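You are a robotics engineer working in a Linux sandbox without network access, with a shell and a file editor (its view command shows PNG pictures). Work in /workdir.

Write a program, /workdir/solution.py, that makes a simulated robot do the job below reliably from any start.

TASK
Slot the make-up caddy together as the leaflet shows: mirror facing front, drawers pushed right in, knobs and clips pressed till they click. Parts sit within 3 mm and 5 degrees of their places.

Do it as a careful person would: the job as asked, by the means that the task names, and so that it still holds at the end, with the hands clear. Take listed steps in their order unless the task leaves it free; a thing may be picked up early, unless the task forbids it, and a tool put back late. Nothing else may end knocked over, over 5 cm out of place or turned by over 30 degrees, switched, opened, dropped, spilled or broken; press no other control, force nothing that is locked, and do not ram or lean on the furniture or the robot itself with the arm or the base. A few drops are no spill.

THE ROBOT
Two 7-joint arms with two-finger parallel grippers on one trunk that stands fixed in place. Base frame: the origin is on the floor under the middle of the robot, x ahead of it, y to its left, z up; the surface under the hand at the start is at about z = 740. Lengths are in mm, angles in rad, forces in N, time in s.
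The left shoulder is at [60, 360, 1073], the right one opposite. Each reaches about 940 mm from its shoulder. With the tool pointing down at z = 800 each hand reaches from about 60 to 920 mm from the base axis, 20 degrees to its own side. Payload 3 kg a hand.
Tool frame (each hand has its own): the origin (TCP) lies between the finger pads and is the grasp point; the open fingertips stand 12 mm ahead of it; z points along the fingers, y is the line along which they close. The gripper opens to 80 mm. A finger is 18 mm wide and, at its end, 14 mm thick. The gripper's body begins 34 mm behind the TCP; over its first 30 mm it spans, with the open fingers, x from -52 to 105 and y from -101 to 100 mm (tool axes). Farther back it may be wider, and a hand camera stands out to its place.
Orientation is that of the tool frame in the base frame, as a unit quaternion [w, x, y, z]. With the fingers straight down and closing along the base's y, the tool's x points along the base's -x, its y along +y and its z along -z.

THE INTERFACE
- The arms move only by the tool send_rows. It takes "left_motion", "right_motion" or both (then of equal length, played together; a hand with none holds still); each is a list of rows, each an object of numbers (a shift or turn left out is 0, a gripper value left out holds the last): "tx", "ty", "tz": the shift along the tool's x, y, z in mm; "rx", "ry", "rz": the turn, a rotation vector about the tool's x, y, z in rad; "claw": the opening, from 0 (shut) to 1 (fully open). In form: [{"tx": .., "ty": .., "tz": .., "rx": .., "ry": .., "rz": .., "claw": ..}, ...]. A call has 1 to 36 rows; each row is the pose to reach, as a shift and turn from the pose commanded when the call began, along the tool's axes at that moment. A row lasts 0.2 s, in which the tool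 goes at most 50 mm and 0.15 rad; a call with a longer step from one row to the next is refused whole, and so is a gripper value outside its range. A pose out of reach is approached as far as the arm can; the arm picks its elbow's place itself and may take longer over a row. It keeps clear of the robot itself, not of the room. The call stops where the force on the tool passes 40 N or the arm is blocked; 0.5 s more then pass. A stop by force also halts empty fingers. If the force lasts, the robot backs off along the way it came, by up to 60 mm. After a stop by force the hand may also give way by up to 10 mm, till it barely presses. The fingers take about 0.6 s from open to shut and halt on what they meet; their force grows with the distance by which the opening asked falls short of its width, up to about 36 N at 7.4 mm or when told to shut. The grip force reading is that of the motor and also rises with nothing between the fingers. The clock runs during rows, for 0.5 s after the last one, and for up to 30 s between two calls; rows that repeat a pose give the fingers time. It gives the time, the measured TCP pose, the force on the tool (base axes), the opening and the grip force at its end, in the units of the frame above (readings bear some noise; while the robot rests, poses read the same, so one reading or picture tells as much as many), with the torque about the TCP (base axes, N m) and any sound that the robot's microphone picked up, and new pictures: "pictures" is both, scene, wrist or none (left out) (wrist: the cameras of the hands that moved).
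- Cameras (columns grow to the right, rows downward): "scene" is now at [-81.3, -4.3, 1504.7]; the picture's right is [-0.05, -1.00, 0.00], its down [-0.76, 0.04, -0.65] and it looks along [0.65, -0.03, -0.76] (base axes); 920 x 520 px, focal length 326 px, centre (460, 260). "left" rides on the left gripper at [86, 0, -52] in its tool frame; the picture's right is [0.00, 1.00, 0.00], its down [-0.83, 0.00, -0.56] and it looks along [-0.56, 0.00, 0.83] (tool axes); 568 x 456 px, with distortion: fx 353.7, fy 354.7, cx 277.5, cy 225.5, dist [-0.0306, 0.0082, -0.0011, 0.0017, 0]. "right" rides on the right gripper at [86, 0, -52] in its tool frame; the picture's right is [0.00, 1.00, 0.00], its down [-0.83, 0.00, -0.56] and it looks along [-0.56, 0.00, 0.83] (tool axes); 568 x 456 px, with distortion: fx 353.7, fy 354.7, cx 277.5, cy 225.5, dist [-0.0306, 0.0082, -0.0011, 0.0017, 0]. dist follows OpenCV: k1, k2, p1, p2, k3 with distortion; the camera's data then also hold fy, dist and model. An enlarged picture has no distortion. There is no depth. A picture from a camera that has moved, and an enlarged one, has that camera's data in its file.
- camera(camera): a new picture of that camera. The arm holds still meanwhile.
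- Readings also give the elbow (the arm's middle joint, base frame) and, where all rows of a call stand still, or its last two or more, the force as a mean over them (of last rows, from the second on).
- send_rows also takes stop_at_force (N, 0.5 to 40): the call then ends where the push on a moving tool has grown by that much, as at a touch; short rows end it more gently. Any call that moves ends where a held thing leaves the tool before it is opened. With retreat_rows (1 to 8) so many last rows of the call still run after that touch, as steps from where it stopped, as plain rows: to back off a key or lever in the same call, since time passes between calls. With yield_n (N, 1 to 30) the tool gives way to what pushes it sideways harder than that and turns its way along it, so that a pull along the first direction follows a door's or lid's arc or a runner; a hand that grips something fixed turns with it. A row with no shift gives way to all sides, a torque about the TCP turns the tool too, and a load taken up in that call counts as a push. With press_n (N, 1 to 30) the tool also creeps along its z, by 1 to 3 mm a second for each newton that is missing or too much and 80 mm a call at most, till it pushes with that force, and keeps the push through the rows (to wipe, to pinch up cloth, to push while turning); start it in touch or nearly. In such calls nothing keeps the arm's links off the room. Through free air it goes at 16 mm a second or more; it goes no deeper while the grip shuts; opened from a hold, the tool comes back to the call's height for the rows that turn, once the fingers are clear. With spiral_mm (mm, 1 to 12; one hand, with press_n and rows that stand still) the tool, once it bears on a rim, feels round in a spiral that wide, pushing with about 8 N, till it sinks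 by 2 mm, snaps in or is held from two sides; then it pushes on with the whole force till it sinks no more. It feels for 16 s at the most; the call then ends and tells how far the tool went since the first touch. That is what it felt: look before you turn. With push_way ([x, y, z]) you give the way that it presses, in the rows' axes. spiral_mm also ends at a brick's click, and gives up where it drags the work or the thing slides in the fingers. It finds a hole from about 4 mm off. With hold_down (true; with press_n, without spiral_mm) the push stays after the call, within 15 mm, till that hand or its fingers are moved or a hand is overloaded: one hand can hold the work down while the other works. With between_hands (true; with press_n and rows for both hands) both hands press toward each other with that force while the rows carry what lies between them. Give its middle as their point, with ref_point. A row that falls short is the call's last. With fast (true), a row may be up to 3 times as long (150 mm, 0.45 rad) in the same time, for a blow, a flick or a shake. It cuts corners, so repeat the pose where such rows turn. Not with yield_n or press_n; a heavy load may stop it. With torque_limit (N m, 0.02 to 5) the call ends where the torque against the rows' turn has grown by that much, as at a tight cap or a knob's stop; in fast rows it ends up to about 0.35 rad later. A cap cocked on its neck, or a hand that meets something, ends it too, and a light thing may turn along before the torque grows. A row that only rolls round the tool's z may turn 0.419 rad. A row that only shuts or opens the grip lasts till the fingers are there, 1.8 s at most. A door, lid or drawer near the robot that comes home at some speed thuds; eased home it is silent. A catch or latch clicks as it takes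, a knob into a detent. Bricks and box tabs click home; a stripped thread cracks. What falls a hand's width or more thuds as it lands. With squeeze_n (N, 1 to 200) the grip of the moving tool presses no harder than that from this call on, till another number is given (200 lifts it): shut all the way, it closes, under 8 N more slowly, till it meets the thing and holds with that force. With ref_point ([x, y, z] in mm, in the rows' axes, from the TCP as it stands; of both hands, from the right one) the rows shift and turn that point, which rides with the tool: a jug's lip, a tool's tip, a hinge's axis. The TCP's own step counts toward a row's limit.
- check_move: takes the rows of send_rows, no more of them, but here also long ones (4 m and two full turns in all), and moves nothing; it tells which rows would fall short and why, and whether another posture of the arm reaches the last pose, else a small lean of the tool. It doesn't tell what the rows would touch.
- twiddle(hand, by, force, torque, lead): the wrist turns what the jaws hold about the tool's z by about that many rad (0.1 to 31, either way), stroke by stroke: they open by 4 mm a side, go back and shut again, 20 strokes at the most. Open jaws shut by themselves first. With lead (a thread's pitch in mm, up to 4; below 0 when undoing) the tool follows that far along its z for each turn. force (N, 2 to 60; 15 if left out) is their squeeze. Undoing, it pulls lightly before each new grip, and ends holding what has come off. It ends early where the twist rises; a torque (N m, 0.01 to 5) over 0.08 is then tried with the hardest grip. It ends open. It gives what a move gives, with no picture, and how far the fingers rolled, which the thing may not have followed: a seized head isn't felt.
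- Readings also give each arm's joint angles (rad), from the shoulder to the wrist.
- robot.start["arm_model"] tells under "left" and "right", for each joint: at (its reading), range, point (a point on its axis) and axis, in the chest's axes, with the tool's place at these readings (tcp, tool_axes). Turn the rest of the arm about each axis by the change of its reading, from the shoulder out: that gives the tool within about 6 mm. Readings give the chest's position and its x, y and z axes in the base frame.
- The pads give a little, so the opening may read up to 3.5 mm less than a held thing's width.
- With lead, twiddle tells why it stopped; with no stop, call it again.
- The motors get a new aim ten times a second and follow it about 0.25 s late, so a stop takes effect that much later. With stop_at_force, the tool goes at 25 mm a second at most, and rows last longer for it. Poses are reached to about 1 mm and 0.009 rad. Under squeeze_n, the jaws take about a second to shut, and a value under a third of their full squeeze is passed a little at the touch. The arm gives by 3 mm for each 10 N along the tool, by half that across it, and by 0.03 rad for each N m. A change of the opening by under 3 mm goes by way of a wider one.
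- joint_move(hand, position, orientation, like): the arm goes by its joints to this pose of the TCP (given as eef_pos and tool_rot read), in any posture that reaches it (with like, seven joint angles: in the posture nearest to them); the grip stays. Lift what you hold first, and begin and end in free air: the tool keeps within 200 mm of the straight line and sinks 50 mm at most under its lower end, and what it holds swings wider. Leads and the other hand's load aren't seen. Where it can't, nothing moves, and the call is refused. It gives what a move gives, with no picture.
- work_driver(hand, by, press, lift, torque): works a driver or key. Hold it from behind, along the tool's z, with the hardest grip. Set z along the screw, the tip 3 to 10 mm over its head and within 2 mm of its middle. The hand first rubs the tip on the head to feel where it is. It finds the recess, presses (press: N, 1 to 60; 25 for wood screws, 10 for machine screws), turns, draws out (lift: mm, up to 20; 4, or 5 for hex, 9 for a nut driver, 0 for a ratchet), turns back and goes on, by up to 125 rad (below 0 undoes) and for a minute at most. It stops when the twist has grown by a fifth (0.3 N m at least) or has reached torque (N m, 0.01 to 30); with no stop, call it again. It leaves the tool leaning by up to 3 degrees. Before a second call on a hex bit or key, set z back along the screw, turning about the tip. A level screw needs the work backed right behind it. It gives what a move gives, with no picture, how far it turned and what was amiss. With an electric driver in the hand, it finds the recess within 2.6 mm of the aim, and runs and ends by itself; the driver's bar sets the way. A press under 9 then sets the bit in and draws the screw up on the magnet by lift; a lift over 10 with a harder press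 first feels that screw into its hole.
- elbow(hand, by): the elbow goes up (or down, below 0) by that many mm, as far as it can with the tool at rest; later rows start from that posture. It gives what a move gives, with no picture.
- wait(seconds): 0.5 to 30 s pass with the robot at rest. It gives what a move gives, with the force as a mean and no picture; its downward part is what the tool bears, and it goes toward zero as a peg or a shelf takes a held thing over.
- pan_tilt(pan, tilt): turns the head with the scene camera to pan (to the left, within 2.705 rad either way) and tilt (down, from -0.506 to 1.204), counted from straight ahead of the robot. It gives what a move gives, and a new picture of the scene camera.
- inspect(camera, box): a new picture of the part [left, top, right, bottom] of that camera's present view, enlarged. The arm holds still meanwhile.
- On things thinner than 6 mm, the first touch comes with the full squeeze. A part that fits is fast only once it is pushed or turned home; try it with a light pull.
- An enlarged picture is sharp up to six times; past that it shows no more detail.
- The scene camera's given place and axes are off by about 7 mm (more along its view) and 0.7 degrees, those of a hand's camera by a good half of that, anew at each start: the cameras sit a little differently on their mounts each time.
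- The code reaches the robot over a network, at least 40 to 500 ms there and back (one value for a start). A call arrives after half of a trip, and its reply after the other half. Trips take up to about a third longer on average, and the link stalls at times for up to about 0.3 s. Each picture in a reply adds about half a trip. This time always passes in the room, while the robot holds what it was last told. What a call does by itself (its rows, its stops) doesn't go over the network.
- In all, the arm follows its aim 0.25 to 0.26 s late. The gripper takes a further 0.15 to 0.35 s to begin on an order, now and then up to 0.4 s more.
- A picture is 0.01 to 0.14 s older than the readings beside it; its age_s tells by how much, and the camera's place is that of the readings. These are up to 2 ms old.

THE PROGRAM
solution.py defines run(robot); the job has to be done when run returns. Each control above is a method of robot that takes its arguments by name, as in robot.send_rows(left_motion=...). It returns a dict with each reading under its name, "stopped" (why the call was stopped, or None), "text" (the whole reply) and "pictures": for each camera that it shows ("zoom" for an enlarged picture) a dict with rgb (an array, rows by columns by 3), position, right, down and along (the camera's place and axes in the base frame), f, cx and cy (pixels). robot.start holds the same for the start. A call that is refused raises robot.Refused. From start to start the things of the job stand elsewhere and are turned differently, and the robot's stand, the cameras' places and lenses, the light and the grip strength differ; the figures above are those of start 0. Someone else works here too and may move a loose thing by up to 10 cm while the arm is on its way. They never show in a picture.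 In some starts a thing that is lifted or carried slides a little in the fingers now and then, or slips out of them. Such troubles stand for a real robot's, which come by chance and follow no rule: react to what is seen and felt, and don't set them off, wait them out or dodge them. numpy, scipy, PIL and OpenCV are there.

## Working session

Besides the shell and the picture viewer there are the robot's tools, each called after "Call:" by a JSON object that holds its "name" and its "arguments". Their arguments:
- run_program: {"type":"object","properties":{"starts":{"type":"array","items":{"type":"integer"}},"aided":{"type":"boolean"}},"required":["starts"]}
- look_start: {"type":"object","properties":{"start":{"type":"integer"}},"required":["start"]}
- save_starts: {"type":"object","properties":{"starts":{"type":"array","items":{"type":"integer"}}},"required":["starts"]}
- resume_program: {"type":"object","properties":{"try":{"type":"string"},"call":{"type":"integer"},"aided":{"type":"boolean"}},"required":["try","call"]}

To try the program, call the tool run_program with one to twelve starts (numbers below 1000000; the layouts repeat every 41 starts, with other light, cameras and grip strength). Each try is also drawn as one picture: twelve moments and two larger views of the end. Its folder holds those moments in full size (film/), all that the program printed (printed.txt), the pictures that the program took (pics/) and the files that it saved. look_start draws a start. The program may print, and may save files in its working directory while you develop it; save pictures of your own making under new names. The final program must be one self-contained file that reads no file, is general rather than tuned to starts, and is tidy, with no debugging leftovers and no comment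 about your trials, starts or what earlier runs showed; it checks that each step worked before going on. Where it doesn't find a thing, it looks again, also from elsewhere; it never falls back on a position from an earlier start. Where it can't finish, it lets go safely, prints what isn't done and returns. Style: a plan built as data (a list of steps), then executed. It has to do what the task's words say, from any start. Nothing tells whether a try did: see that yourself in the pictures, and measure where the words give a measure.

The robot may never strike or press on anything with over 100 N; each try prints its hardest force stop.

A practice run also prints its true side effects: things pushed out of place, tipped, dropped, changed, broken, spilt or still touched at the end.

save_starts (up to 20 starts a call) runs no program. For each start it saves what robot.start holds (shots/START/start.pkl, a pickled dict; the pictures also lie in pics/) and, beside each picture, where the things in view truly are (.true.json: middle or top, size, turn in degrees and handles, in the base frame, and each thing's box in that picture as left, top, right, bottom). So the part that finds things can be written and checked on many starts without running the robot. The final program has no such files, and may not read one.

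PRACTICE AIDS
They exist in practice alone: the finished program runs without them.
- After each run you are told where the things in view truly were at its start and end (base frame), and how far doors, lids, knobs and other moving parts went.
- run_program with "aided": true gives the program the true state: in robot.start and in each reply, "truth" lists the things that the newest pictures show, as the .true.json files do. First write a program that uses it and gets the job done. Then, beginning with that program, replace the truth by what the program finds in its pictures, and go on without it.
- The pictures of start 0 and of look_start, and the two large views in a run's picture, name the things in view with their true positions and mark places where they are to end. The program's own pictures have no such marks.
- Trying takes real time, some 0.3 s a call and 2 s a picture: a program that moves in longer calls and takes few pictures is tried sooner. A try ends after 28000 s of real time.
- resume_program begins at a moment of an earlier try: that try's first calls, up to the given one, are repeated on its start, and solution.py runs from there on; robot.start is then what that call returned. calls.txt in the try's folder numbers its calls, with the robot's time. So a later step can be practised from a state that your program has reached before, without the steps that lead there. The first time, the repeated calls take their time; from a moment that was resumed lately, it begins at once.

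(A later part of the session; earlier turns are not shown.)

```bash
cd /workdir && cat src/10_frames.py src/20_shapes.py
```

```text
"""Slots the make-up caddy together with two arms.

Every part has a small solid model. The models are fitted to the edges in the
camera pictures, and the same models tell which grasps, views and paths are free.
Lengths are in mm, forces in N, and angles in degrees unless they are joint angles.
The caddy's frame has x to the right as seen from its front, y to its rear and
z = 0 on top of its base.
"""
import copy
import itertools
from contextlib import contextmanager
from dataclasses import dataclass, replace
from functools import lru_cache, reduce

import cv2
import numpy as np
from scipy.optimize import least_squares
from scipy.spatial.transform import Rotation


class Trouble(Exception):
    """A step did not go as planned."""


class Refusal(Trouble):
    """The robot would not make a move."""


class NoWay(Trouble):
    """No free way to a place is known."""


class Missing(Trouble):
    """A thing is nowhere to be seen."""


# ---------------------------------------------------------------------- frames

def frame(x=0., y=0., z=0., rx=0., ry=0., rz=0.):
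    """A 4x4 pose, turned about the fixed x, y and z axes in that order."""
    pose = np.eye(4)
    pose[:3, :3] = Rotation.from_euler('xyz', [rx, ry, rz], degrees=True).as_matrix()
    pose[:3, 3] = x, y, z
    return pose


def unit(v):
    v = np.asarray(v, float)
    return v / np.maximum(np.linalg.norm(v, axis=-1, keepdims=True), 1e-12)


def aim(origin, z_axis, y_axis):
    """The pose at origin with the given z axis, and its y axis nearest to the given one."""
    z = unit(z_axis)
    x = unit(np.cross(y_axis, z))
    pose = np.eye(4)
    pose[:3] = np.column_stack([x, np.cross(z, x), z, origin])
    return pose


def inv(pose):
    return np.linalg.inv(pose)


def place(pose, points):
    """Points of a frame (or of each of several frames) in the frame's parent."""
    points = np.asarray(points, float)
    placed = pose[..., :3, :3].reshape(-1, 3) @ points.reshape(-1, 3).T + pose[..., :3, 3].reshape(-1, 1)
    return np.moveaxis(placed.reshape(*pose.shape[:-2], 3, *points.shape[:-1]), pose.ndim - 2, -1)


def twist(step):
    """The pose (or poses) for a shift and a rotation vector in degrees."""
    step = np.asarray(step, float)
    pose = np.broadcast_to(np.eye(4), step.shape[:-1] + (4, 4)).copy()
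    pose[..., :3, :3] = Rotation.from_rotvec(step[..., 3:], degrees=True).as_matrix()
    pose[..., :3, 3] = step[..., :3]
    return pose


def untwist(pose):
    turn = Rotation.from_matrix(pose[..., :3, :3]).as_rotvec(degrees=True)
    return np.concatenate([pose[..., :3, 3], turn], axis=-1)


def gap(a, b):
    """Distance and angle between two poses."""
    step = untwist(inv(a) @ b)
    return np.linalg.norm(step[:3]), np.linalg.norm(step[3:])


def between(a, b, mm, degrees=10.):
    """Poses on the straight way from a (left out) to b, in steps of at most that size."""
    length, angle = gap(a, b)
    count = int(max(1, np.ceil(length / mm), np.ceil(angle / degrees)))
    return a @ twist(np.arange(1, count + 1)[:, None] / count * untwist(inv(a) @ b))


def shifted(pose, by):
    """The pose moved along its parent's axes."""
    return frame(*by) @ pose


def raised(pose, by):
    return shifted(pose, (0, 0, by))


def heading(pose):
    return np.degrees(np.arctan2(pose[1, 0], pose[0, 0]))


def levelled(pose, z):
    return frame(*pose[:2, 3], z, rz=heading(pose))


def backed(tool, by):
    """The tool's pose drawn back along its fingers."""
    return tool @ frame(z=-by)


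def padded(points, margin):
    return np.vstack([points + margin * step for step in np.r_[np.eye(3), -np.eye(3)]])


# ---------------------------------------------------------------------- solids

def rectangle(x0, x1, y0, y1, cut=0.):
    """The corners of a rectangle, anticlockwise; cut takes that much off each corner."""
    if not cut:
        return [(x0, y0), (x1, y0), (x1, y1), (x0, y1)]
    return [(x0, y0 + cut), (x0 + cut, y0), (x1 - cut, y0), (x1, y0 + cut),
            (x1, y1 - cut), (x1 - cut, y1), (x0 + cut, y1), (x0, y1 - cut)]


def rounded(x0, x1, y0, y1, radius):
    corners = [(x1 - radius, y1 - radius), (x0 + radius, y1 - radius),
               (x0 + radius, y0 + radius), (x1 - radius, y0 + radius)]
    return [(x + radius * np.cos(a), y + radius * np.sin(a)) for k, (x, y) in enumerate(corners)
            for a in np.radians(90 * k + np.linspace(0, 90, 5))]


def spaced(a, b, step):
    """Points spread evenly between a and b, half a step off both."""
    count = max(1, int(round(np.linalg.norm(np.subtract(b, a)) / step)))
    return np.add(a, (np.arange(count)[:, None] + .5) / count * np.subtract(b, a))


def thinned(items, most):
    return items[np.linspace(0, len(items) - 1, min(most, len(items))).astype(int)]


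class Outline:
    """A polygon (anticlockwise) with holes, and a map of the distance to it."""
    CELL = .25

    def __init__(self, outer, holes=()):
        self.loops = [np.array(outer, float)] + [np.array(hole, float)[::-1] for hole in holes]
        self.low, self.high = self.loops[0].min(0), self.loops[0].max(0)
        self.map = None
        self.plain = not holes and len(outer) == 4 and all(
            (np.isin(corner, [self.low, self.high])).all() for corner in self.loops[0])
        if not self.plain:
            columns, rows = np.ceil((self.high - self.low + 20) / self.CELL).astype(int)
            inside = np.zeros((rows, columns), np.uint8)
            cv2.fillPoly(inside, [np.int32((loop - self.low + 10) / self.CELL * 16) for loop in self.loops],
                         1, shift=4)
            within = cv2.distanceTransform(inside, cv2.DIST_L2, 5)
            without = cv2.distanceTransform(1 - inside, cv2.DIST_L2, 5)
            self.map = (without - within + inside) * self.CELL

    def distance(self, xy):
        if self.plain:
            return box_distance(*np.moveaxis(np.maximum(self.low - xy, xy - self.high), -1, 0))
        near = np.clip(xy, self.low - 9, self.high + 9)
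        cell = ((near - self.low + 10) / self.CELL + .5).astype(int)
        value, beyond = self.map[cell[..., 1], cell[..., 0]], box_distance(*np.moveaxis(abs(xy - near), -1, 0))
        return np.where(beyond > 0, np.sqrt(value ** 2 + beyond ** 2 + 18 * beyond), value)

    def sides(self):
        """Each side's two ends, its outward normal and that of the side before it."""
        for loop in self.loops:
            ends = np.roll(loop, -1, 0)
            normals = unit((ends - loop)[:, ::-1] * [1, -1])
            yield from zip(loop, ends, normals, np.roll(normals, 1, 0))


def box_distance(a, b):
    """Signed distance to a box, from how far a point lies outside it along two axes."""
    return np.sqrt(np.maximum(a, 0) ** 2 + np.maximum(b, 0) ** 2) + np.minimum(np.maximum(a, b), 0)


def edge(a, b, one, other, hollow=False):
    """Samples of an edge: place, direction, the two faces' normals, is it sharp, is it hollow."""
    rest = np.r_[unit(np.subtract(b, a)), one, other, np.dot(one, other) < .8 or one is other, hollow]
    return [np.r_[point, rest] for point in spaced(a, b, 2.5)]


class Prism:
    """An outline drawn out along the z axis of the given pose."""

    def __init__(self, outer, z0, z1, holes=(), pose=np.eye(4)):
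        self.outline, self.z0, self.z1 = Outline(outer, holes), z0, z1
        self.pose, self.back = pose, inv(pose)
        self.low, self.high = np.r_[self.outline.low, z0], np.r_[self.outline.high, z1]

    def distance(self, local):
        along = np.maximum(self.z0 - local[..., 2], local[..., 2] - self.z1)
        return box_distance(self.outline.distance(local[..., :2]), along)

    def edges(self):
        rows = []
        for a, b, normal, before in self.outline.sides():
            for z, face in ((self.z0, (0, 0, -1)), (self.z1, (0, 0, 1))):
                rows += edge((*a, z), (*b, z), (*normal, 0), face)
            hollow = before[0] * normal[1] < before[1] * normal[0]
            rows += edge((*a, self.z0), (*a, self.z1), (*normal, 0), (*before, 0), hollow)
        return rows

    def skin(self, step):
        rim = np.vstack([np.vstack([a, spaced(a, b, step)]) for a, b, _, _ in self.outline.sides()])
        grid = np.stack(np.meshgrid(*[spaced([a], [b], step)[:, 0] for a, b in
                                      zip(self.outline.low, self.outline.high)]), -1).reshape(-1, 2)
        grid = grid[self.outline.distance(grid) < 0]
        levels = np.linspace(self.z0, self.z1, int(np.ceil((self.z1 - self.z0) / step)) + 1)
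        layers = [(rim, z) for z in levels] + [(grid, self.z0), (grid, self.z1)]
        return np.vstack([np.c_[xy, np.full(len(xy), z)] for xy, z in layers])


class Turned:
    """A profile of (radius, z), from the bottom up, spun about the z axis."""
    pose = back = np.eye(4)

    def __init__(self, profile):
        self.profile = np.array(profile, float)
        self.outline = Outline(np.vstack([self.profile, self.profile[::-1] * [-1, 1]]))
        (radius, z1), z0 = self.outline.high, self.outline.low[1]
        self.low, self.high = np.array([-radius, -radius, z0]), np.array([radius, radius, z1])

    def distance(self, local):
        return self.outline.distance(np.stack([np.hypot(local[..., 0], local[..., 1]), local[..., 2]], -1))

    def edges(self):
        def spun(rz, angle):
            return np.array([rz[0] * np.cos(angle), rz[0] * np.sin(angle), rz[1]])
        rows, half = [], np.pi / 20
        for a, b, normal, before in list(self.outline.sides())[:len(self.profile)]:
            hollow = before[0] * normal[1] < before[1] * normal[0]
            for angle in np.arange(20) * 2 * half:
                rows += edge(spun(a / [np.cos(half), 1], angle - half), spun(a / [np.cos(half), 1], angle + half),
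                             spun(normal, angle), spun(before, angle), hollow)
                if b[0] > 0 and abs(normal[0]) > .3:
                    rows += edge(spun(a, angle), spun(b, angle), spun(normal, angle - half), spun(normal, angle + half))
        return rows

    def skin(self, step):
        rz = np.vstack([self.profile] + [spaced(a, b, step) for a, b in zip(self.profile, self.profile[1:])])
        return np.vstack([np.c_[rz[:, :1] * [np.cos(a), np.sin(a)], rz[:, 1]] for a in np.arange(12) * np.pi / 6])


class Balls:
    pose = back = np.eye(4)

    def __init__(self, centres, radii):
        self.centres, self.radii = centres, radii
        self.low, self.high = (centres - radii[:, None]).min(0), (centres + radii[:, None]).max(0)

    def distance(self, local):
        x, y, z = np.moveaxis(local, -1, 0).copy()
        return reduce(np.minimum, (np.sqrt((x - a) ** 2 + (y - b) ** 2 + (z - c) ** 2) - radius
                                   for (a, b, c), radius in zip(self.centres, self.radii)))


UPRIGHT = frame(rx=90)      # lays an outline into the x-z plane; its z is then the part's -y


def block(x0, x1, y0, y1, z0, z1):
    return Prism(rectangle(x0, x1, y0, y1), z0, z1)


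def board(outline, thickness=5.):
    return Prism(outline, -thickness / 2, thickness / 2, pose=UPRIGHT)


def marking(loop, z, pose=np.eye(4)):
    """The edges (anticlockwise) of something drawn on, or cut into, a face that looks along the pose's z."""
    face = pose[:3, 2]
    corners = place(pose, [(*xy, z) for xy in loop])
    return np.array([row for a, b in zip(corners, np.roll(corners, -1, 0)) for row in edge(a, b, face, face)])


def flush(edges, solids):
    """Which of the edges don't show, since one of the solids carries one of their faces on."""
    def filled(one, other):
        points = edges[:, :3] + .6 * (one * edges[:, 6:9] + other * edges[:, 9:12])
        return np.any([np.zeros(len(edges))] + [solid.distance(place(solid.back, points)) < 0 for solid in solids], 0)
    return (filled(1, -1) | filled(-1, 1)) & ~filled(1, 1)


class Shape:
    """The solids that make up one rigid thing. rests are the poses in which it lies over a spot on the table.
    flip is the axis about which half a turn changes nothing but the place of its mark, if it has one."""

    def __init__(self, colour, solids, rests=(), mark=None, flip=None, step=4.):
        self.colour, self.solids, self.rests, self.mark = colour, solids, rests, mark
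        corners = np.vstack([place(s.pose, list(itertools.product(*zip(s.low, s.high)))) for s in solids])
        self.low, self.high = corners.min(0), corners.max(0)
        self.middle, self.size = (self.low + self.high) / 2, np.linalg.norm(self.high - self.low)
        self.flip = frame(*self.middle, **{'r' + flip: 180}) @ frame(*-self.middle) if flip else np.eye(4)
        self.edges, self.skin = np.zeros((0, 14)), None
        if step:
            self.skin = np.vstack([place(s.pose, s.skin(step)) for s in solids])
        if colour:
            tables = [] if mark is None else [mark]
            for solid in solids:
                table = np.array(solid.edges())
                table[:, :12] = (table[:, :12].reshape(-1, 4, 3) @ solid.pose[:3, :3].T).reshape(-1, 12)
                table[:, :3] += solid.pose[:3, 3]
                tables.append(table[~flush(table, [other for other in solids if other is not solid])])
            self.edges = np.vstack(tables)

    def standing(self, attitude):
        """The pose, turned as that one is, in which the shape stands on the level z = 0 over the origin."""
        turned = frame(*-place(attitude, self.middle)) @ attitude
        return raised(turned, -place(turned, self.skin)[:, 2].min())

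    def nearness(self, points, within):
        """The distance from each point to the shape, capped at within."""
        result = np.full(len(points), float(within))
        near = np.flatnonzero(((points > self.low - within) & (points < self.high + within)).all(1))
        for solid in self.solids if len(near) else ():
            result[near] = np.minimum(result[near], solid.distance(place(solid.back, points[near])))
        return result

    def screening(self, points, eye):
        """How far before each point an eye at that place meets the shape; 0 where it sees the point."""
        result = np.zeros(len(points))
        for solid in self.solids:
            start = place(solid.back, points)
            way = unit(place(solid.back, eye) - start) + 1e-9
            a, b = (solid.low - start) / way, (solid.high - start) / way
            enter = np.maximum(np.minimum(a, b).max(1), 0)
            leave = np.minimum(np.maximum(a, b).min(1), np.linalg.norm(place(solid.back, eye) - start, axis=1))
            crossing = np.flatnonzero(leave > enter + .3)
            for cross in (crossing[k:k + 1000] for k in range(0, len(crossing), 1000)):
                along = enter[cross, None] + (leave - enter)[cross, None] * np.linspace(.02, .98, 24)
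                depth = solid.distance(start[cross, None] + along[..., None] * way[cross, None])
                result[cross] = np.maximum(result[cross], (along * (depth < -.2)).max(1))
        return result


class Body:
    """A shape somewhere in the room, by itself or riding on a parent."""

    def __init__(self, name, shape, pose=None, parent=None):
        self.name, self.shape, self.parent, self.local = name, shape, parent, pose
        self.last_seen, self.clicked = None, False

    @property
    def pose(self):
        return self.local if self.parent is None else self.parent.pose @ self.local

    @pose.setter
    def pose(self, pose):
        self.local = pose if self.parent is None else inv(self.parent.pose) @ pose

    @property
    def known(self):
        return self.local is not None and getattr(self.parent, 'known', True)

    @property
    def middle(self):
        return place(self.pose, self.shape.middle)

    @property
    def points(self):
        return place(self.pose, thinned(self.shape.skin, 400))

    def ride_on(self, parent):
        pose, self.parent = self.pose, parent
        self.pose = pose

    def lose(self):
        if self.known:
            self.last_seen = self.pose
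        self.parent = self.local = None


def room_for(points, poses, obstacles, within):
    """How near the points, carried to each of the poses, come to the obstacles, up to within."""
    reach = np.linalg.norm(points, axis=1).max() + within
    result = np.full(len(poses), float(within))
    for body in obstacles:
        local = inv(body.pose) @ poses
        near = np.flatnonzero(body.shape.nearness(local[:, :3, 3], reach) < reach)
        if len(near):
            found = body.shape.nearness(place(local[near], points).reshape(-1, 3), within)
            result[near] = np.minimum(result[near], found.reshape(len(near), -1).min(1))
    return result


# ---------------------------------------------------------------------- the kit

def tab(x0, x1):
    return [(x0, 0), (x0, -5), (x0 + 1.5, -7.5), (x1 - 1.5, -7.5), (x1, -5), (x1, 0)]


def notch(x, mouth, end, half=2.9):
    """A notch with a flared mouth, as met on the way anticlockwise round a board."""
    s = 1 if end < mouth else -1
    side = [(half + 2, mouth), (half, mouth - 4 * s), (half, end)]
    return [(x + s * dx, z) for dx, z in side] + [(x - s * dx, z) for dx, z in side[::-1]]


FLAT = [frame(z=2.5, rx=90), frame(z=2.5, rx=-90)]      # how a board lies


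def post_wall(rail_side):
    outline = [(-58, 0), *tab(-36, 24), (58, 0), (58, 87), (56, 89), *notch(47, 89, 42), (33.6, 89),
               (29.8, 125), (29.8, 159), (28.3, 160.5), *notch(20, 160.5, 138), (11.3, 160.5), (9.8, 159),
               (9.8, 125), (6, 89), (-24, 89), (-24, 93.5), (-25.5, 95.8), (-42.5, 95.8), (-44, 93.5),
               (-44, 89), (-56, 89), (-58, 87)]
    rail = block(-50, 42, *sorted([2.5 * rail_side, 7.5 * rail_side]), 38.8, 43.8)
    return Shape('white', [board(outline), rail], FLAT)


def pocket_board(top_line, notch_top):
    return Shape('pink', [board([(-36, 0), *tab(-26, 14), *notch(26, 0, notch_top), (36, 0), *top_line])], FLAT)


def arch(half, shoulder, top):
    return [(half * np.cos(a), shoulder + (top - shoulder) * np.sin(a)) for a in np.linspace(0, np.pi, 17)]


ARROW = [(10, -15), (-10, -15), (-10, -33), (-25, -33), (0, -55), (25, -33), (10, -33)]
BASE = Shape('white', [block(-126, 126, -64, 64, -12, 0)], [frame(z=12)], marking(ARROW, 0), 'z')
RIGHT_POST_WALL, LEFT_POST_WALL = post_wall(1), post_wall(-1)
SIDE_WALL = Shape('white', [board([
    (-58, 0), *tab(-36, 24), (58, 0), (58, 80), (55, 84), *notch(47, 84, 41.5), (35, 84), (25, 80.5),
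    (4.9, 67), *notch(0, 66, 31.5)[1:-1], (-4.9, 64), (-20, 58),
    (-41.1, 48), *notch(-46, 46, 21.5)[1:-1], (-50.9, 45), (-55, 45), (-58, 42)])], FLAT)
BACK_BOARD = Shape('pink', [board([
    (-123.5, 0), *[p for x in (-113.5, -48.5, 48.5, 113.5) for p in notch(x, 0, 42.5)],
    (123.5, 0), (123.5, 81), (120.5, 84), (-120.5, 84), (-123.5, 81)])], FLAT)
DIVIDER = pocket_board([(36, 61), (33, 64), (-36, 64)], 32.4)
POCKET_FRONT = pocket_board([(36, 41), (33, 44), (9.5, 44), (1, 37), (-13.5, 37), (-21.5, 44), (-36, 44)], 22.4)
SHELF = Shape('pink', [Prism(rectangle(-45.5, 45.5, -47.5, 47.5), 0, 5,
                             [rounded(8, 33, -22, 22, 3), rounded(-33, -8, -22, 22, 3)])],
              [frame(z=16), frame()], flip='y')
WINDOW_BOARD = Shape('white', [Prism(
    [(-60, -50.75), (60, -50.75), (60, 11), (45.5, 11), (45.5, 50.75), (-45.5, 50.75), (-45.5, 11), (-60, 11)], 0, 5,
    [rounded(-27, 27, -29, 31, 3), rectangle(45.7, 51.3, -37.3, -16.7), rectangle(-51.3, -45.7, -37.3, -16.7)])],
    [frame(z=16), frame()], flip='y')
DRAWER = Shape('purple', [Prism(rectangle(-45, 45, -50, 50), 0, 37, [rectangle(-41.5, 41.5, -45, 46.5)]),
                          block(-41.5, 41.5, -45, 46.5, 0, 3)],
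               [frame(), frame(z=37, rx=180), frame(z=45, ry=90), frame(z=50, rx=90)], marking(rectangle(-3, 3, 15.5, 21.5), 50, UPRIGHT), 'z')
MIRROR = Shape('purple', [board([
    (-42.3, 7), (-35.3, 0), (35.3, 0), (42.3, 7), (42.3, 26), (56, 26), (56, 38), (42.3, 38),
    *arch(42.3, 46, 74), (-42.3, 38), (-56, 38), (-56, 26), (-42.3, 26)])],
    FLAT, marking([(-36, 16.5), (36, 16.5), *arch(36, 45, 67)], 3, UPRIGHT), 'z')
KNOB_ON_ITS_SIDE = frame(z=6.5, ry=88)
KNOB = Shape('brass', [Turned([(1.3, -6), (2.2, -4.5), (2.2, 0), (6, 0), (6, 1), (3, 1.2), (3, 6.5), (7, 9),
                               (7, 14.5), (5.5, 16)])], [frame(z=22), frame(z=16, rx=180), KNOB_ON_ITS_SIDE], step=2)
CLIP = Shape('brass', [block(-12.5, 12.5, -5, 5, 0, 12.5)], [frame(), frame(z=5, rx=90)],
             marking(rectangle(-10.3, 10.3, -2.8, 2.8), 0, frame(rx=180)), 'x', step=2)
CUP_MOUTH = rounded(-21.7, 21.7, -16.7, 16.7, 4)
CUP = Shape('teal', [Prism(rounded(-24, 24, -19, 19, 6), 0, 100)],
            [frame(), frame(z=19, rx=90), frame(z=24, ry=90)], marking(CUP_MOUTH, 100), 'x')
CUP_BERTH = Shape(None, [block(-36, 36, -31, 31, 0, 112)], step=0)      # the cup tips easily


def rack(length, width):
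    return Shape('brown', [block(-length / 2, length / 2, -width / 2, width / 2, 0, 22)], step=8)


STAND = Shape('brown', [block(-54, 54, -123, 123, 0, 3)], step=8)

# The racks are screwed down together. Their frame lies on the table under the back board,
# with x away from the robot. Each rack is listed with the parts that stand in it.
RACKS = [
    ('wall rack', rack(134, 160), frame(-215, 250), [
        ('right post wall', RIGHT_POST_WALL, frame(0, -63, 13.5)), ('left post wall', LEFT_POST_WALL, frame(0, -21, 13.5)),
        ('right side wall', SIDE_WALL, frame(0, 21, 13.5)), ('left side wall', SIDE_WALL, frame(0, 63, 13.5))]),
    ('pocket rack', rack(126, 194), frame(-47, 267), [
        ('right pocket front', POCKET_FRONT, frame(-45, -48, 13.5, rz=-90)),
        ('left pocket front', POCKET_FRONT, frame(-45, 48, 13.5, rz=90)),
        ('right divider', DIVIDER, frame(0, -48, 13.5, rz=-90)), ('left divider', DIVIDER, frame(0, 48, 13.5, rz=90)),
        ('mirror', MIRROR, frame(44, 0, 6, rz=-90))]),
    ('back rack', rack(80, 270), frame(-22, 0), [('back board', BACK_BOARD, frame(22, 0, 6, rz=-90))]),
    ('stand', STAND, frame(-67, -284), [])]

# What the hands keep away from, in the racks' frame.
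SURROUNDINGS = [
    ('table', block(-580, 400, -490, 1500, -60, 0)),
    ('room wall', block(-900, 600, -700, -478, -700, 1200)),
    ('leaflet', Prism([(24, 0), (400, 0), (400, 260), (173, 260)], -1200, 260, pose=UPRIGHT)),
    ('other things', block(-330, 400, 545, 1500, 0, 90))]
WORK_AREA = (-575, 20), (-485, 520)
```

```bash
cd /workdir && cat src/40_arms.py
```

```text
# ---------------------------------------------------------------------- arms and hands

ALONG_X = frame(rx=90, rz=90)       # lays an outline into the y-z plane; its z is then the tool's x
PALM_SOLIDS = [
    Prism([(-101, -40), (-101, -100), (101, -100), (101, -40), (93, -34), (-93, -34)], -21, 21, pose=ALONG_X),
    block(-25, 25, -101, 101, -100, -48), block(-31, 31, -60, 60, -108, -66), block(-52, -25, -17, 17, -80, -42),
    Prism([(25, -102), (40, -102), (85, -78), (85, -62), (25, -88)], -14, 14, pose=UPRIGHT),
    Prism(rounded(-46, 46, -46, 46, 40), -160, -108), block(-25, 25, 40, 88, -145, -108)]
CAMERA_BOX = block(76, 113, -22, 22, -84, -45)
FINGER_SOLIDS = [
    Prism([(-9, -6), (9, -6), (9, 9), (6, 12), (-6, 12), (-9, 9)], -14.5, 0, pose=UPRIGHT),
    Prism([(1, -3), (1, -34), (26, -34), (26, -28), (14.5, -3)], -10.5, 10.5, pose=ALONG_X)]
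PALM = Shape(None, PALM_SOLIDS, step=0)
PALM_WITH_CAMERA = Shape(None, PALM_SOLIDS + [CAMERA_BOX], step=6)
FINGER = Shape(None, FINGER_SOLIDS, step=3)
FULL_OPENING = 80.
TIP = 13.       # just ahead of the fingertips


def finger_poses(opening):
    return frame(y=opening / 2), frame(y=-opening / 2, rz=180)


class Arm:
    """The kinematics of one arm; all methods work on several postures at once."""
    STRETCHED, FOLDED = .467, 2.65      # the elbow's angle at full reach, and where the hand gets near the trunk

    def __init__(self, model, chest):
        self.at, (self.low, self.high) = np.array(model['at']), np.array(model['range']).T
        self.low[3] = self.STRETCHED - .05
        self.points, self.axes = place(chest, model['point']), unit(model['axis']) @ chest[:3, :3].T
        self.tool = chest @ aim(model['tcp'], model['tool_axes'][2], model['tool_axes'][1])
        self.barred = []        # postures that the robot has refused to take

    def forward(self, joints):
        """Tool poses, and each joint's point and axis."""
        pose = np.broadcast_to(np.eye(4), (len(joints), 4, 4))
        points, axes = [], []
        for point, axis, angle in zip(self.points, self.axes, (joints - self.at).T):
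            points.append(pose[:, :3, :3] @ point + pose[:, :3, 3])
            axes.append(pose[:, :3, :3] @ axis)
            turn = twist(np.c_[np.zeros((len(joints), 3)), np.degrees(angle)[:, None] * axis])
            turn[:, :3, 3] = point - turn[:, :3, :3] @ point
            pose = pose @ turn
        return pose @ self.tool, np.stack(points, 1), np.stack(axes, 1)

    def approach(self, joints, poses, rounds, margins, wish=0.):
        """Changes the postures as little as it takes to reach the poses. Returns them, and how awkward each is
        (infinite if its pose is out of reach). wish draws the swivel of the elbow back to the middle."""
        give = np.ones_like(joints)
        for _ in range(rounds):
            tool, points, axes = self.forward(joints)
            turn = Rotation.from_matrix(poses[:, :3, :3] @ np.swapaxes(tool[:, :3, :3], 1, 2)).as_rotvec()
            miss = np.c_[(poses - tool)[:, :3, 3] / 300, turn]
            if not wish and abs(miss).max() < 3e-4:
                break
            jacobian = np.concatenate([np.cross(axes, tool[:, None, :3, 3] - points) / 300, axes], 2)
            yielding = jacobian * give[..., None]
            inverse = yielding @ inv(np.swapaxes(jacobian, 1, 2) @ yielding + 5e-4 * np.eye(6))
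            change = -wish * joints * [0, 0, .6, 0, .1, 0, 0]
            change += (inverse @ (miss - (change[:, None] @ jacobian)[:, 0])[..., None])[..., 0]
            wanted = joints + change / np.maximum(abs(change).max(1, keepdims=True) / .4, 1)
            joints = np.clip(wanted, self.low + margins, self.high - margins)
            give = np.where(wanted == joints, np.minimum(give * 2, 1), .02)
        room = np.minimum(joints - self.low, self.high - joints).min(1)
        awkward = (.3 / np.maximum(room, .05) + joints[:, 2] ** 2 + np.maximum(abs(joints[:, 4]) - 1.2, 0)
                   + np.exp(-(joints[:, 5] / .25) ** 2) + 20 * np.maximum(joints[:, 3] - self.FOLDED, 0))
        for posture in self.barred:
            awkward += 10 * (abs(joints - posture).max(1) < .3)
        return joints, np.where((np.linalg.norm(miss, axis=1) < 2e-3) & (abs(joints[:, 2]) < 1), awkward, np.inf)

    def solve(self, poses):
        """Elbow-up postures for the tool poses, and how awkward each is."""
        poses = np.reshape(poses, (-1, 4, 4))
        ahead = poses[:, :3, 3] - 200 * poses[:, :3, 2] - self.points[0]
        joints = np.tile([0, .1, 0, 2., 0, 1., 0], (len(poses), 1))
        joints[:, 0] = np.arctan2(ahead[:, 1], ahead[:, 0])
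        left = inv(self.forward(joints)[0]) @ poses
        joints[:, 6] = np.arctan2(left[:, 1, 0] - left[:, 0, 1], left[:, 0, 0] + left[:, 1, 1])
        joints = self.approach(joints, poses, 22, np.r_[[.1] * 6, -99], wish=1)[0]
        middle = (self.low[6] + self.high[6]) / 2
        joints[:, 6] = (joints[:, 6] - middle + np.pi) % (2 * np.pi) - np.pi + middle
        return self.approach(joints, poses, 14, np.r_[[.1] * 6, .18])

    def follow(self, paths, joints=None):
        """The postures, and how awkward each is, along paths of tool poses; joints are those to begin with."""
        joints, awkward = self.solve(paths[:, 0]) if joints is None else (joints, np.zeros(len(joints)))
        stages = [(joints, awkward)]
        for poses in np.swapaxes(paths, 0, 1)[1:]:
            stages.append(self.approach(stages[-1][0], poses, 12, .07))
        return tuple(np.stack(results, 1) for results in zip(*stages))

    def balls(self, joints):
        """Centres and radii of balls that cover the links."""
        tool, points, axes = self.forward(joints)
        shoulder, elbow, wrist = points[:, 1], points[:, 3], points[:, 5]
        balls = [(shoulder + f * (elbow - shoulder), r) for f, r in ((.4, 95), (.7, 100), (1, 145))]
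        balls += [(elbow + f * (wrist - elbow), r) for f, r in ((.25, 85), (.45, 85), (.65, 105), (.82, 115))]
        balls += [(wrist + s * axes[:, 5], 62) for s in (-68, 0, 68)]
        balls += [(tool[:, :3, 3] - back * tool[:, :3, 2], 56) for back in (170, 210, 245)]
        return np.stack([centre for centre, _ in balls], 1), np.array([radius for _, radius in balls])


def read_pose(position, quaternion):
    pose = frame(*position)
    pose[:3, :3] = Rotation.from_quat(np.roll(quaternion, -1)).as_matrix()
    return pose


class Hand:
    """One hand: its latest readings and its plain moves."""

    def __init__(self, name, robot):
        self.name, self.robot, self.other, self.load, self.busy = name, robot, None, None, False
        start = robot.start
        chest = aim(start['chest position'], start['chest axes'][2], start['chest axes'][1])
        self.arm = Arm(start['arm_model'][name], chest)
        self.side = np.sign(self.arm.points[0, 1])
        self.read(start)
        self.aimed = self.pose      # the pose that it was last told to take
        self.working_on = None      # the part that a click is put down to
        self.camera = Camera(name, robot, start['pictures'][name], self.pose)

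    def read(self, reply):
        key = self.name + '_'
        self.pose = read_pose(reply[key + 'eef_pos'], reply[key + 'tool_rot'])
        self.joints, self.force = np.array(reply[key + 'joint angles']), np.array(reply[key + 'wrist_force'])
        self.opening = reply[key + 'grip_width']

    def call(self, control, **arguments):
        """Uses a control of the robot, and tells whether it ran to its end."""
        try:
            self.reply = getattr(self.robot, control)(**arguments)
        except self.robot.Refused as refusal:
            raise Refusal(f'{control} was refused: {refusal}')
        for hand in (self, self.other):
            hand.read(self.reply)
        if self.working_on and 'snap' in str(self.reply.get('heard')):
            self.working_on.clicked = True
        if self.reply['stopped']:
            self.aimed = self.pose
        for hand in (self, self.other):
            if hand.load and hand.opening < 1.2:
                part, hand.load, self.aimed = hand.load, None, self.pose
                part.lose()
                raise Trouble(f'the {part.name} slipped out of the fingers')
        return not self.reply['stopped']

    def rows(self, rows, **options):
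        return self.call('send_rows', **{self.name + '_motion': rows}, **options)

    def line(self, *poses, pace=20., **options):
        """Takes the tool through the poses on straight lines, at most pace mm a row."""
        path = [self.aimed]
        for pose in poses:
            path.extend(between(path[-1], pose, pace, min(pace / 3 + .5, 6)))
        for first in range(0, len(path) - 1, 35):
            steps = untwist(inv(path[first]) @ np.array(path[first + 1:first + 36])) * np.repeat([1, np.pi / 180], 3)
            rows = [dict(zip(('tx', 'ty', 'tz', 'rx', 'ry', 'rz'), step)) for step in steps.tolist()]
            if not self.rows(rows + rows[-1:], **options):
                return False
            self.aimed = path[first + len(rows)]
        if gap(self.aimed, self.pose)[0] > 6 + .4 * np.linalg.norm(self.force):
            self.aimed = self.pose
            return False
        return True

    def trim(self, goal, within=.7):
        """Takes the tool to a goal near by, and tries again while it ends too far off."""
        for attempt in range(4):
            if np.all(np.less(gap(goal, self.pose), (within, .36 * within))):
                break
            if attempt:
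                self.aimed = self.aimed @ twist(untwist(inv(self.aimed) @ self.pose) / 2)
            self.line(goal, pace=4)

    def ease(self):
        """Takes the push off whatever the hand bears on."""
        if np.linalg.norm(self.force) > 5:
            self.line(self.pose, pace=2)

    def jump(self, pose, joints):
        """Goes to a pose by the joints."""
        quaternion = np.roll(Rotation.from_matrix(pose[:3, :3]).as_quat(), 1)
        try:
            arrived = self.call('joint_move', hand=self.name, position=pose[:3, 3].tolist(),
                                orientation=quaternion.tolist(), like=joints.tolist())
        except Refusal:
            self.arm.barred.append(joints)
            arrived = self.line(*self.arm.forward(np.linspace(self.joints, joints, 12)[1:-1])[0], pose)
        if not arrived:
            raise Trouble(f'the {self.name} arm was stopped on its way')
        self.aimed = pose

    def spread(self, opening):
        """Opens or shuts the fingers, and tells whether they got there or to a hold."""
        if opening and abs(opening - self.opening) < 1:
            return True
        return self.rows([{'claw': float(np.clip(opening / FULL_OPENING, 0, 1))}])

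    def bodies(self, pose=None, joints=None):
        """The fingers, the links and the hand with its camera, as they are now or at that pose."""
        pose, joints = (self.pose, self.joints) if pose is None else (pose, joints)
        centres, radii = self.arm.balls(joints[None])
        return [Body(self.name, FINGER, pose @ finger) for finger in finger_poses(self.opening)] + [
            Body(self.name, Shape(None, [Balls(centres[0], radii)], step=0), np.eye(4)),
            Body(self.name, PALM_WITH_CAMERA, pose)]

    def clearance(self, poses, joints, obstacles, within=10., opening=None):
        """How near the hand, its load and its arm come to the obstacles at each pose, up to within."""
        fingers = finger_poses(self.opening if opening is None else opening)
        skin = [PALM_WITH_CAMERA.skin, *[place(finger, FINGER.skin) for finger in fingers]]
        if self.load:
            skin.append(place(self.load.local, self.load.shape.skin))
        result = room_for(np.vstack(skin)[::5 if within > 15 else 1], poses, obstacles, within)
        centres, radii = self.arm.balls(joints)
        for body in obstacles:
            found = body.shape.nearness(place(inv(body.pose), centres.reshape(-1, 3)), within + radii.max())
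            result = np.minimum(result, (found.reshape(len(poses), -1) - radii).min(1))
        return result

    @contextmanager
    def reserved(self):
        """Meanwhile the hand is not sent out of the other's way."""
        before, self.busy = self.busy, True
        try:
            yield
        finally:
            self.busy = before

    @contextmanager
    def pretending(self, pose, joints):
        """Meanwhile the hand counts as being at that pose."""
        before, self.pose, self.joints = (self.pose, self.joints), pose, joints
        try:
            yield
        finally:
            self.pose, self.joints = before

    def picture(self, points):
        screens = self.bodies()[:2] + [Body(self.name, PALM, self.pose)] + self.other.bodies()
        return self.camera.picture(self.pose, points, screens)


class Camera:
    """A camera, and its pose on whatever carries it."""

    def __init__(self, name, robot, picture, carrier):
        self.name, self.robot, self.cast = name, robot, np.zeros(2)
        self.mount = inv(carrier) @ aim(picture['position'], picture['along'], picture['down'])
        self.focal, self.centre = picture['f'], np.array([picture['cx'], picture['cy']])
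        self.size = np.array(picture['rgb'].shape[1::-1])

    def faces(self, carrier, point):
        x, y, z = place(inv(carrier @ self.mount), point)
        return np.hypot(x, y) < .5 * z < 250

    def picture(self, carrier, points, screens):
        """An enlarged picture of the region that holds the points."""
        local = place(inv(carrier @ self.mount), points)
        pixels = local[:, :2] / np.maximum(local[:, 2:], 10) * self.focal + self.centre
        low, high = np.clip([pixels.min(0) - 10, pixels.max(0) + 10], 0, self.size)
        extent = self.size * np.clip(((high - low) / self.size).max(), 1 / 6, 1)
        corner = np.clip((low + high - extent) / 2, 0, self.size - extent)
        reply = self.robot.inspect(camera=self.name, box=[int(round(v)) for v in (*corner, *(corner + extent))])
        return View(reply['pictures']['zoom'], carrier @ self.mount, screens, self.cast)

    def balance(self, view, white, scene):
        """Learns the camera's colour cast from a white body."""
        tints = view.look_up(view.tint, view.project(view.skin_of([white], scene)[0])[0])
        self.cast = self.cast + np.clip(np.median(tints, 0) - TINTS['white'], -.1, .1)
```

```bash
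cd /workdir && cat src/50_bench.py src/60_survey.py
```

```text
# ---------------------------------------------------------------------- the bench

TABLE_LEVEL = 740.
DOWN = frame(ry=180)        # the tool pointing down and closing along y


class Bench:
    """Everything that is known about the room, and the moves and looks that need that knowledge."""

    def __init__(self, robot, jobs):
        self.robot, self.jobs = robot, {job.part: job for job in jobs}
        self.left, self.right = Hand('left', robot), Hand('right', robot)
        self.hands = self.right.other, self.left.other = self.left, self.right
        self.head, self.racks = None, None
        self.things, self.surroundings = {}, []

    def __getitem__(self, name):
        return self.things[name]

    @property
    def scene(self):
        """The things whose places are known."""
        return [body for body in self.things.values() if body.known]

    def riders(self, body):
        """The body and all that rides on it."""
        return [body] + [rider for rider in self.things.values() if rider.parent is body]

    def imagined(self, poses):
        """The bench as it would be with the named things at these poses; None takes a thing away."""
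        other = copy.copy(self)
        other.things = {**self.things, **{name: Body(name, self[name].shape, pose) for name, pose in poses.items()}}
        return other

    # ------------------------------------------------------------------ moving

    def obstacles(self, hand, ignore=()):
        return [Body(body.name, CUP_BERTH, body.pose) if body.shape is CUP and not body.parent else body
                for body in self.scene + self.surroundings if body is not hand.load and body not in ignore]

    def free_way(self, hand, goal, posture):
        """Postures from over the hand to over the goal, with a free swing of the joints from each to the next."""
        obstacles = self.obstacles(hand) + hand.other.bodies()

        def passable(poses, joints):
            (postures,), (awkward,) = hand.arm.follow(poses[None], joints[None])
            space = hand.clearance(poses, postures, obstacles, 12)
            return postures, np.isfinite(awkward) & (space > min(space[poses[:, 2, 3].argmin()], 10) - 2) & (space > -3)

        def leads_to_goal(postures, free):
            return free.all() and abs(postures[-1] - posture).max() < .3

        def rise(pose, joints, level):
            if pose[2, 3] < level - 15:
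                poses = np.array([pose, *between(pose, raised(pose, level - pose[2, 3]), 25)])
                postures, free = passable(poses, joints)
                for last in range(np.argmin([*free[1:], False]), 0, -1):
                    if pose is not goal or leads_to_goal(*passable(poses[last::-1], postures[last])):
                        return poses[last], postures[last]
            return pose, joints

        def swings(first, last, least, wanted):
            joints = np.linspace(first, last, int(abs(last - first).max() / .07) + 8)
            space = hand.clearance(hand.arm.forward(joints)[0], joints, obstacles, 30)
            ramp = 2. * np.arange(len(joints)) - 1
            return np.all(space > np.clip(np.minimum(space[0] + ramp, space[-1] + ramp[::-1]), least, wanted))

        ends = []
        for level in (0, *np.arange(160, 480, 45) + TABLE_LEVEL):
            ends.append((rise(hand.pose, hand.joints, level), rise(goal, posture, level)))
            if swings(ends[-1][0][1], ends[-1][1][1], 17, 26):
                return ends[-1]
        detours = hand.arm.solve([frame(x, hand.side * y, TABLE_LEVEL + 380) @ DOWN
                                  for x in (500, 350) for y in (200, 380)])[0]
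        detours[:, 6] = (hand.joints[6] + posture[6]) / 2
        for detour, (first, last) in itertools.product([(), *zip(zip(hand.arm.forward(detours)[0], detours))], ends[::-2]):
            stops = first, *detour, last
            if all(swings(a[1], b[1], 0, 12) for a, b in zip(stops, stops[1:])):
                return stops
        return None

    def travel(self, hand, goal):
        """Takes the hand to the goal through free air; an idle other hand makes way."""
        other = hand.other
        joints, awkward = hand.arm.solve(goal)
        if np.isinf(awkward[0]):
            raise NoWay(f'a place is out of the {hand.name} hand\'s reach')
        crowded = hand.clearance(goal[None], joints, other.bodies(), 70)[0] < 70
        way = None if crowded and not other.busy else self.free_way(hand, goal, joints[0])
        if not way and not other.busy:
            with hand.reserved():
                self.park(other)
            way = self.free_way(hand, goal, joints[0])
        if not way:
            raise NoWay(f'there is no free way for the {hand.name} hand')
        (top, _), *stops = way
        if top is hand.pose or hand.line(top):
            for pose, posture in stops:
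                hand.jump(pose, posture)
            if pose is goal or hand.line(goal):
                return
        raise Trouble(f'the {hand.name} hand met something on its way')

    @staticmethod
    def parking(hand):
        return frame(340, hand.side * 390, TABLE_LEVEL + 400) @ DOWN

    def park(self, hand):
        if gap(hand.pose, self.parking(hand))[0] > 20:
            self.travel(hand, self.parking(hand))

    # ------------------------------------------------------------------ looking

    def vantage(self, hand, points, headings=range(-180, 180, 20), slopes=(56, 40), distances=(270,),
                avoid=(), screens=(), merit=lambda eye: 0):
        """The tool pose from which the hand's camera sees the points best, or None."""
        middle, points = points.mean(0), thinned(points, 150)
        eyes = []
        for turn, slope, distance in itertools.product(headings, slopes, distances):
            way = frame(ry=slope, rz=turn)
            eyes.append(aim(middle - distance * way[:3, 0], way[:3, 0], way[:3, 2]))
        poses = np.array(eyes) @ inv(hand.camera.mount)
        joints, awkward = hand.arm.solve(poses)
        obstacles = self.obstacles(hand) + list(avoid)
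        screens = [body for body in self.scene if body.parent not in self.hands] + list(screens)
        ranked = []
        for k in np.flatnonzero(np.isfinite(awkward)):
            shown = 1 - hidden_from(eyes[k][:3, 3], points, screens).mean()
            effort = .04 * awkward[k] + .03 * abs(joints[k] - hand.joints).max()
            ranked.append((shown * (1 + merit(eyes[k][:3, 3])) - effort, k))
        for _, k in sorted(ranked, reverse=True):
            if hand.clearance(poses[k:k + 1], joints[k:k + 1], obstacles, 40, FULL_OPENING)[0] > 32 and (
                    not hand.other.busy or self.free_way(hand, poses[k], joints[k])):
                return poses[k]
        return None

    def look(self, hand, points, margin=15., **wishes):
        """Goes to a good vantage and returns a picture of the points, or None if there is no vantage."""
        pose = self.vantage(hand, points, **wishes)
        if pose is None:
            return None
        try:
            self.travel(hand, pose)
        except NoWay:
            return None
        if not hand.load:
            hand.spread(FULL_OPENING)
        return hand.picture(padded(points, margin))

    def look_with_either(self, points, margin=15., **wishes):
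        """Like look, with whichever hand is free and nearest."""
        middle = points.mean(0)
        hands = sorted(self.hands, key=lambda hand: (bool(hand.load), np.linalg.norm(hand.arm.points[0] - middle)))
        views = (self.look(hand, points, margin, **wishes) for hand in hands if not hand.busy)
        return next(filter(None, views), None)

    def look_round(self, points, margin, distance):
        """Pictures of the points from three sides that differ as much as they can."""
        middle, views = points.mean(0), []

        def unlike(eye):
            return 3 * min([1] + [np.linalg.norm(unit(eye - middle) - unit(view.pose[:3, 3] - middle)) for view in views])

        for _ in range(3):
            view = self.look_with_either(points, margin, headings=range(-180, 180, 30), slopes=(56, 40, 75),
                                         distances=(distance,), merit=unlike)
            views += [view] if view else []
        return views

    def head_picture(self, points):
        return self.head.picture(np.eye(4), points, self.left.bodies() + self.right.bodies())

    # ------------------------------------------------------------------ finding

    def work_area(self, points):
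        local = place(inv(self.racks), points)[..., :2]
        return ((local > np.array(WORK_AREA)[:, 0]) & (local < np.array(WORK_AREA)[:, 1])).all(-1)

    def sweep(self, spot, radius):
        """Pictures of patches of the table, with each patch's middle and radius; the first are round the spot."""
        def patch(centre, half):
            return centre + half * np.array([(x, y, 0) for x in (-1, 0, 1) for y in (-1, 0, 1)])

        spot = np.r_[spot[:2], self.racks[2, 3]]
        centres = place(self.racks, [(x, y, 0) for x in (-100, -280, -460) for y in range(-380, 420, 195)])
        centres = [spot, *sorted(centres, key=lambda centre: np.linalg.norm(centre - spot))]
        for count, centre in enumerate(centres):
            if count < 2:
                for hand in self.hands:
                    if not hand.busy:
                        self.park(hand)
                middle, reach = (place(self.racks, (-250, 0, 0)), 520) if count else (spot, radius)
                yield [self.head_picture(patch(middle, reach))], middle, reach
            yield self.look_round(patch(centre, 70), 90, 370), centre, 160

    def seek(self, body, views, spot, radius, hint=None):
        group = self.riders(body)
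        others = [thing for thing in self.scene + self.surroundings[1:] if thing not in group]
        spot = np.r_[spot[:2], self.racks[2, 3]]
        return seek(group, views, others, spot, radius, self.work_area, hint) if views else (0., None)

    def examine(self, body, pose):
        """Looks at a find from near by and from several sides, and keeps it if those pictures bear it out."""
        size = body.shape.size
        for _ in range(2):
            body.pose = pose
            before = body.middle
            views = self.look_round(body.points, 25 + size / 6, 230 + size / 2)
            body.lose()
            quality, pose = self.seek(body, views, before, 20 + size / 4, pose)
            if quality < .25:
                return
            if quality > .45 and np.linalg.norm(place(pose, body.shape.middle) - before) < 25 + size / 6:
                body.pose = pose
                return self.orient(body, views) if len(self.riders(body)) == 1 else None

    def orient(self, body, views=()):
        """Where a body's outline is the same two ways round, its mark tells which way it is."""
        mark, ways = body.shape.mark, [body.pose, body.pose @ body.shape.flip]
        if mark is None:
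            body.pose = max(ways, key=lambda pose: pose[2, 2])
            return

        def evidence(pose, view):
            body.pose = pose
            contrast = mark_contrast(view, body, self.scene)
            return 0 if contrast is None else min(contrast - MARK_CONTRAST, MARK_CONTRAST)

        ways.sort(key=lambda pose: pose[:3, :3] @ mark[0, 6:9] @ (.3, 0, -1))
        score = sum(evidence(ways[0], view) - evidence(ways[1], view) for view in views)
        for sign, (pose, flipped) in ((1, ways), (-1, ways[::-1])):
            if abs(score) < .15:
                body.pose = pose
                points, normal = place(pose, mark[:, :3] + mark[:, 6:9]), pose[:3, :3] @ mark[0, 6:9]
                view = self.look_with_either(points, body.shape.size / 2, merit=lambda eye: unit(eye - points[0]) @ normal)
                body.pose = flipped
                if view and fit([Guess([body], (6, 6, 2, .3, .3, 1.5))], [view], self.scene) > .4:
                    flipped = body.pose
                    score += sign * (evidence(flipped @ body.shape.flip, view) - evidence(flipped, view))
        body.pose = ways[int(score < 0)]

    def locate(self, bodies, spot, radius=200., closely=True):
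        """Finds the bodies, wherever on the table they are and however they lie."""
        for body in bodies:
            body.lose()
        for views, centre, reach in self.sweep(spot, radius):
            for body in bodies:
                if body.local is None:
                    quality, pose = self.seek(body, views, centre, reach)
                    if closely and quality > .15:
                        self.examine(body, pose)
                    elif quality > .45:
                        body.pose = pose
                        self.orient(body)
            if all(body.local is not None for body in bodies):
                return
        raise Missing('not found: ' + ', '.join(body.name for body in bodies if body.local is None))


# ---------------------------------------------------------------------- getting to know the bench

LARGE_THINGS = {'base': BASE, 'lower drawer': DRAWER, 'upper drawer': DRAWER, 'cup': CUP,
                'shelf': SHELF, 'window board': WINDOW_BOARD}
SMALL_THINGS = {'left clip': CLIP, 'right clip': CLIP, 'lower knob': KNOB, 'upper knob': KNOB}


def racked(bench):
    """The racks and the parts that stand in them."""
    return [body for name, *_ in RACKS for body in bench.riders(bench[name])]


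def set_racks(bench, pose):
    bench.racks = pose
    for name, _, local, _ in RACKS:
        bench[name].pose = pose @ local
    bench.surroundings = [Body(name, Shape(None, [solid], step=0), pose) for name, solid in SURROUNDINGS]


def find_racks(bench):
    """Slides the racks' colours over the whole table, then fits their edges."""
    for hand in bench.hands:
        hand.line(raised(hand.pose, max(TABLE_LEVEL + 330 - hand.pose[2, 3], 1)))
        bench.park(hand)
    for name, shape, _, parts in RACKS:
        bench.things[name] = Body(name, shape)
        bench.things.update({part: Body(part, form, pose, bench[name]) for part, form, pose in parts})
    grid = twist([(x, y, TABLE_LEVEL, 0, 0, turn) for x in range(550, 1050, 10) for y in range(-400, 300, 10)
                  for turn in (-12, -6, 0, 6, 12)])
    group = racked(bench)
    for pan in (0, -.4, .4):
        picture = bench.robot.pan_tilt(pan=pan, tilt=.85)['pictures']['scene']
        bench.head = Camera('scene', bench.robot, picture, np.eye(4))
        set_racks(bench, grid[0])
        view = View(picture, bench.head.mount)
        set_racks(bench, grid[colour_match(view, group, grid @ RACKS[0][2]).argmax()])
        view = bench.head_picture(padded(np.vstack([body.points for body in group]), 25))
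        guess = Guess(group, (8, 8, 5, .5, .5, 2))
        if fit([guess], [view], group) > .45:
            seen = guess.motion(guess.step) @ bench.racks
            set_racks(bench, levelled(seen, TABLE_LEVEL))
            bench.head.mount = bench.racks @ inv(seen) @ bench.head.mount
            bench.head.balance(bench.head_picture(bench['left post wall'].points), bench['left post wall'], group)
            return
    raise Trouble('the racks with the parts were not found')


def sight_base(bench, hand):
    """The base as the hand's camera sees it from several sides: tool poses and the base in the camera's frame."""
    base, sightings = bench['base'], []
    ahead = np.degrees(np.arctan2(*(base.middle - hand.arm.points[0])[1::-1]))
    for turn, slope in ((0, 56), (-70, 45), (-35, 80), (70, 45), (35, 70), (0, 36)):
        view = bench.look(hand, base.points, headings=[ahead + turn * f for f in (1, .75, .5)],
                          slopes=(slope,), distances=(260, 320))
        if view and fit([Guess([base], (7, 7, 4, .5, .5, 1.5))], [view], bench.scene) > .55:
            if not sightings:
                hand.camera.balance(view, base, bench.scene)
            sightings.append((hand.pose, inv(view.pose) @ base.pose))
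        elif view:
            bench.locate([base], base.middle, 280, closely=False)
            sightings = []
    return sightings


def calibrate(bench):
    """Finds how the cameras really sit on the hands: every view of the base must put it in the same place."""
    base, hands = bench['base'], bench.hands
    corners = np.array([(x, y, 0) for x in (-90, 90) for y in (-50, 50)])
    for _ in range(3):
        sightings = [sight_base(bench, hand) for hand in hands]
        start = levelled(base.pose, TABLE_LEVEL + 12)

        def misfit(steps):
            *mounts, shift = twist(steps.reshape(3, 6))
            off = [place(tool @ hand.camera.mount @ mount @ seen, corners) - place(start @ shift, corners)
                   for hand, mount, some in zip(hands, mounts, sightings) for tool, seen in some]
            return np.r_[np.ravel(off) / .4, steps / np.r_[4, 4, 5, .6, .6, .6, 4, 4, 5, .6, .6, .6, 50, 50, 3, .03, .03, 20]]

        result = least_squares(misfit, np.zeros(18))
        if min(map(len, sightings)) >= 4 and np.std(result.fun[:-18]) * .4 < .6:
            for hand, step in zip(hands, result.x.reshape(3, 6)):
                hand.camera.mount = hand.camera.mount @ twist(step)
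            base.pose = start @ twist(result.x[12:])
            return
    raise Trouble('the hand cameras could not be calibrated')


def survey(bench):
    """Finds every thing, and brings the three cameras into agreement."""
    find_racks(bench)
    bench.things.update({name: Body(name, shape) for name, shape in {**LARGE_THINGS, **SMALL_THINGS}.items()})
    bench.locate([bench['base']], place(bench.racks, (-280, 0, 0)), 300, closely=False)
    calibrate(bench)
    group = racked(bench)
    views = [bench.look(hand, np.vstack([body.points for body in bench.riders(bench[name])]), distances=(330,))
             for hand, name in ((bench.right, 'back rack'), (bench.left, 'wall rack'))]
    guess = Guess(group, (10, 10, 1, .05, .05, 1))
    if not all(views) or fit([guess], views, bench.scene) < .5:
        raise Trouble('the racks were not seen from near by')
    seen = guess.motion(guess.step) @ bench.racks
    bench.head.mount = seen @ inv(bench.racks) @ bench.head.mount
    set_racks(bench, levelled(seen, bench['base'].pose[2, 3] - 12))
    bench.orient(bench['mirror'])
    bench.locate([bench[name] for name in LARGE_THINGS if name != 'base'], place(bench.racks, (-200, 0, 0)), 400)
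    bench.locate([bench[name] for name in SMALL_THINGS], place(bench.racks, (-130, 0, 0)), 170)
```

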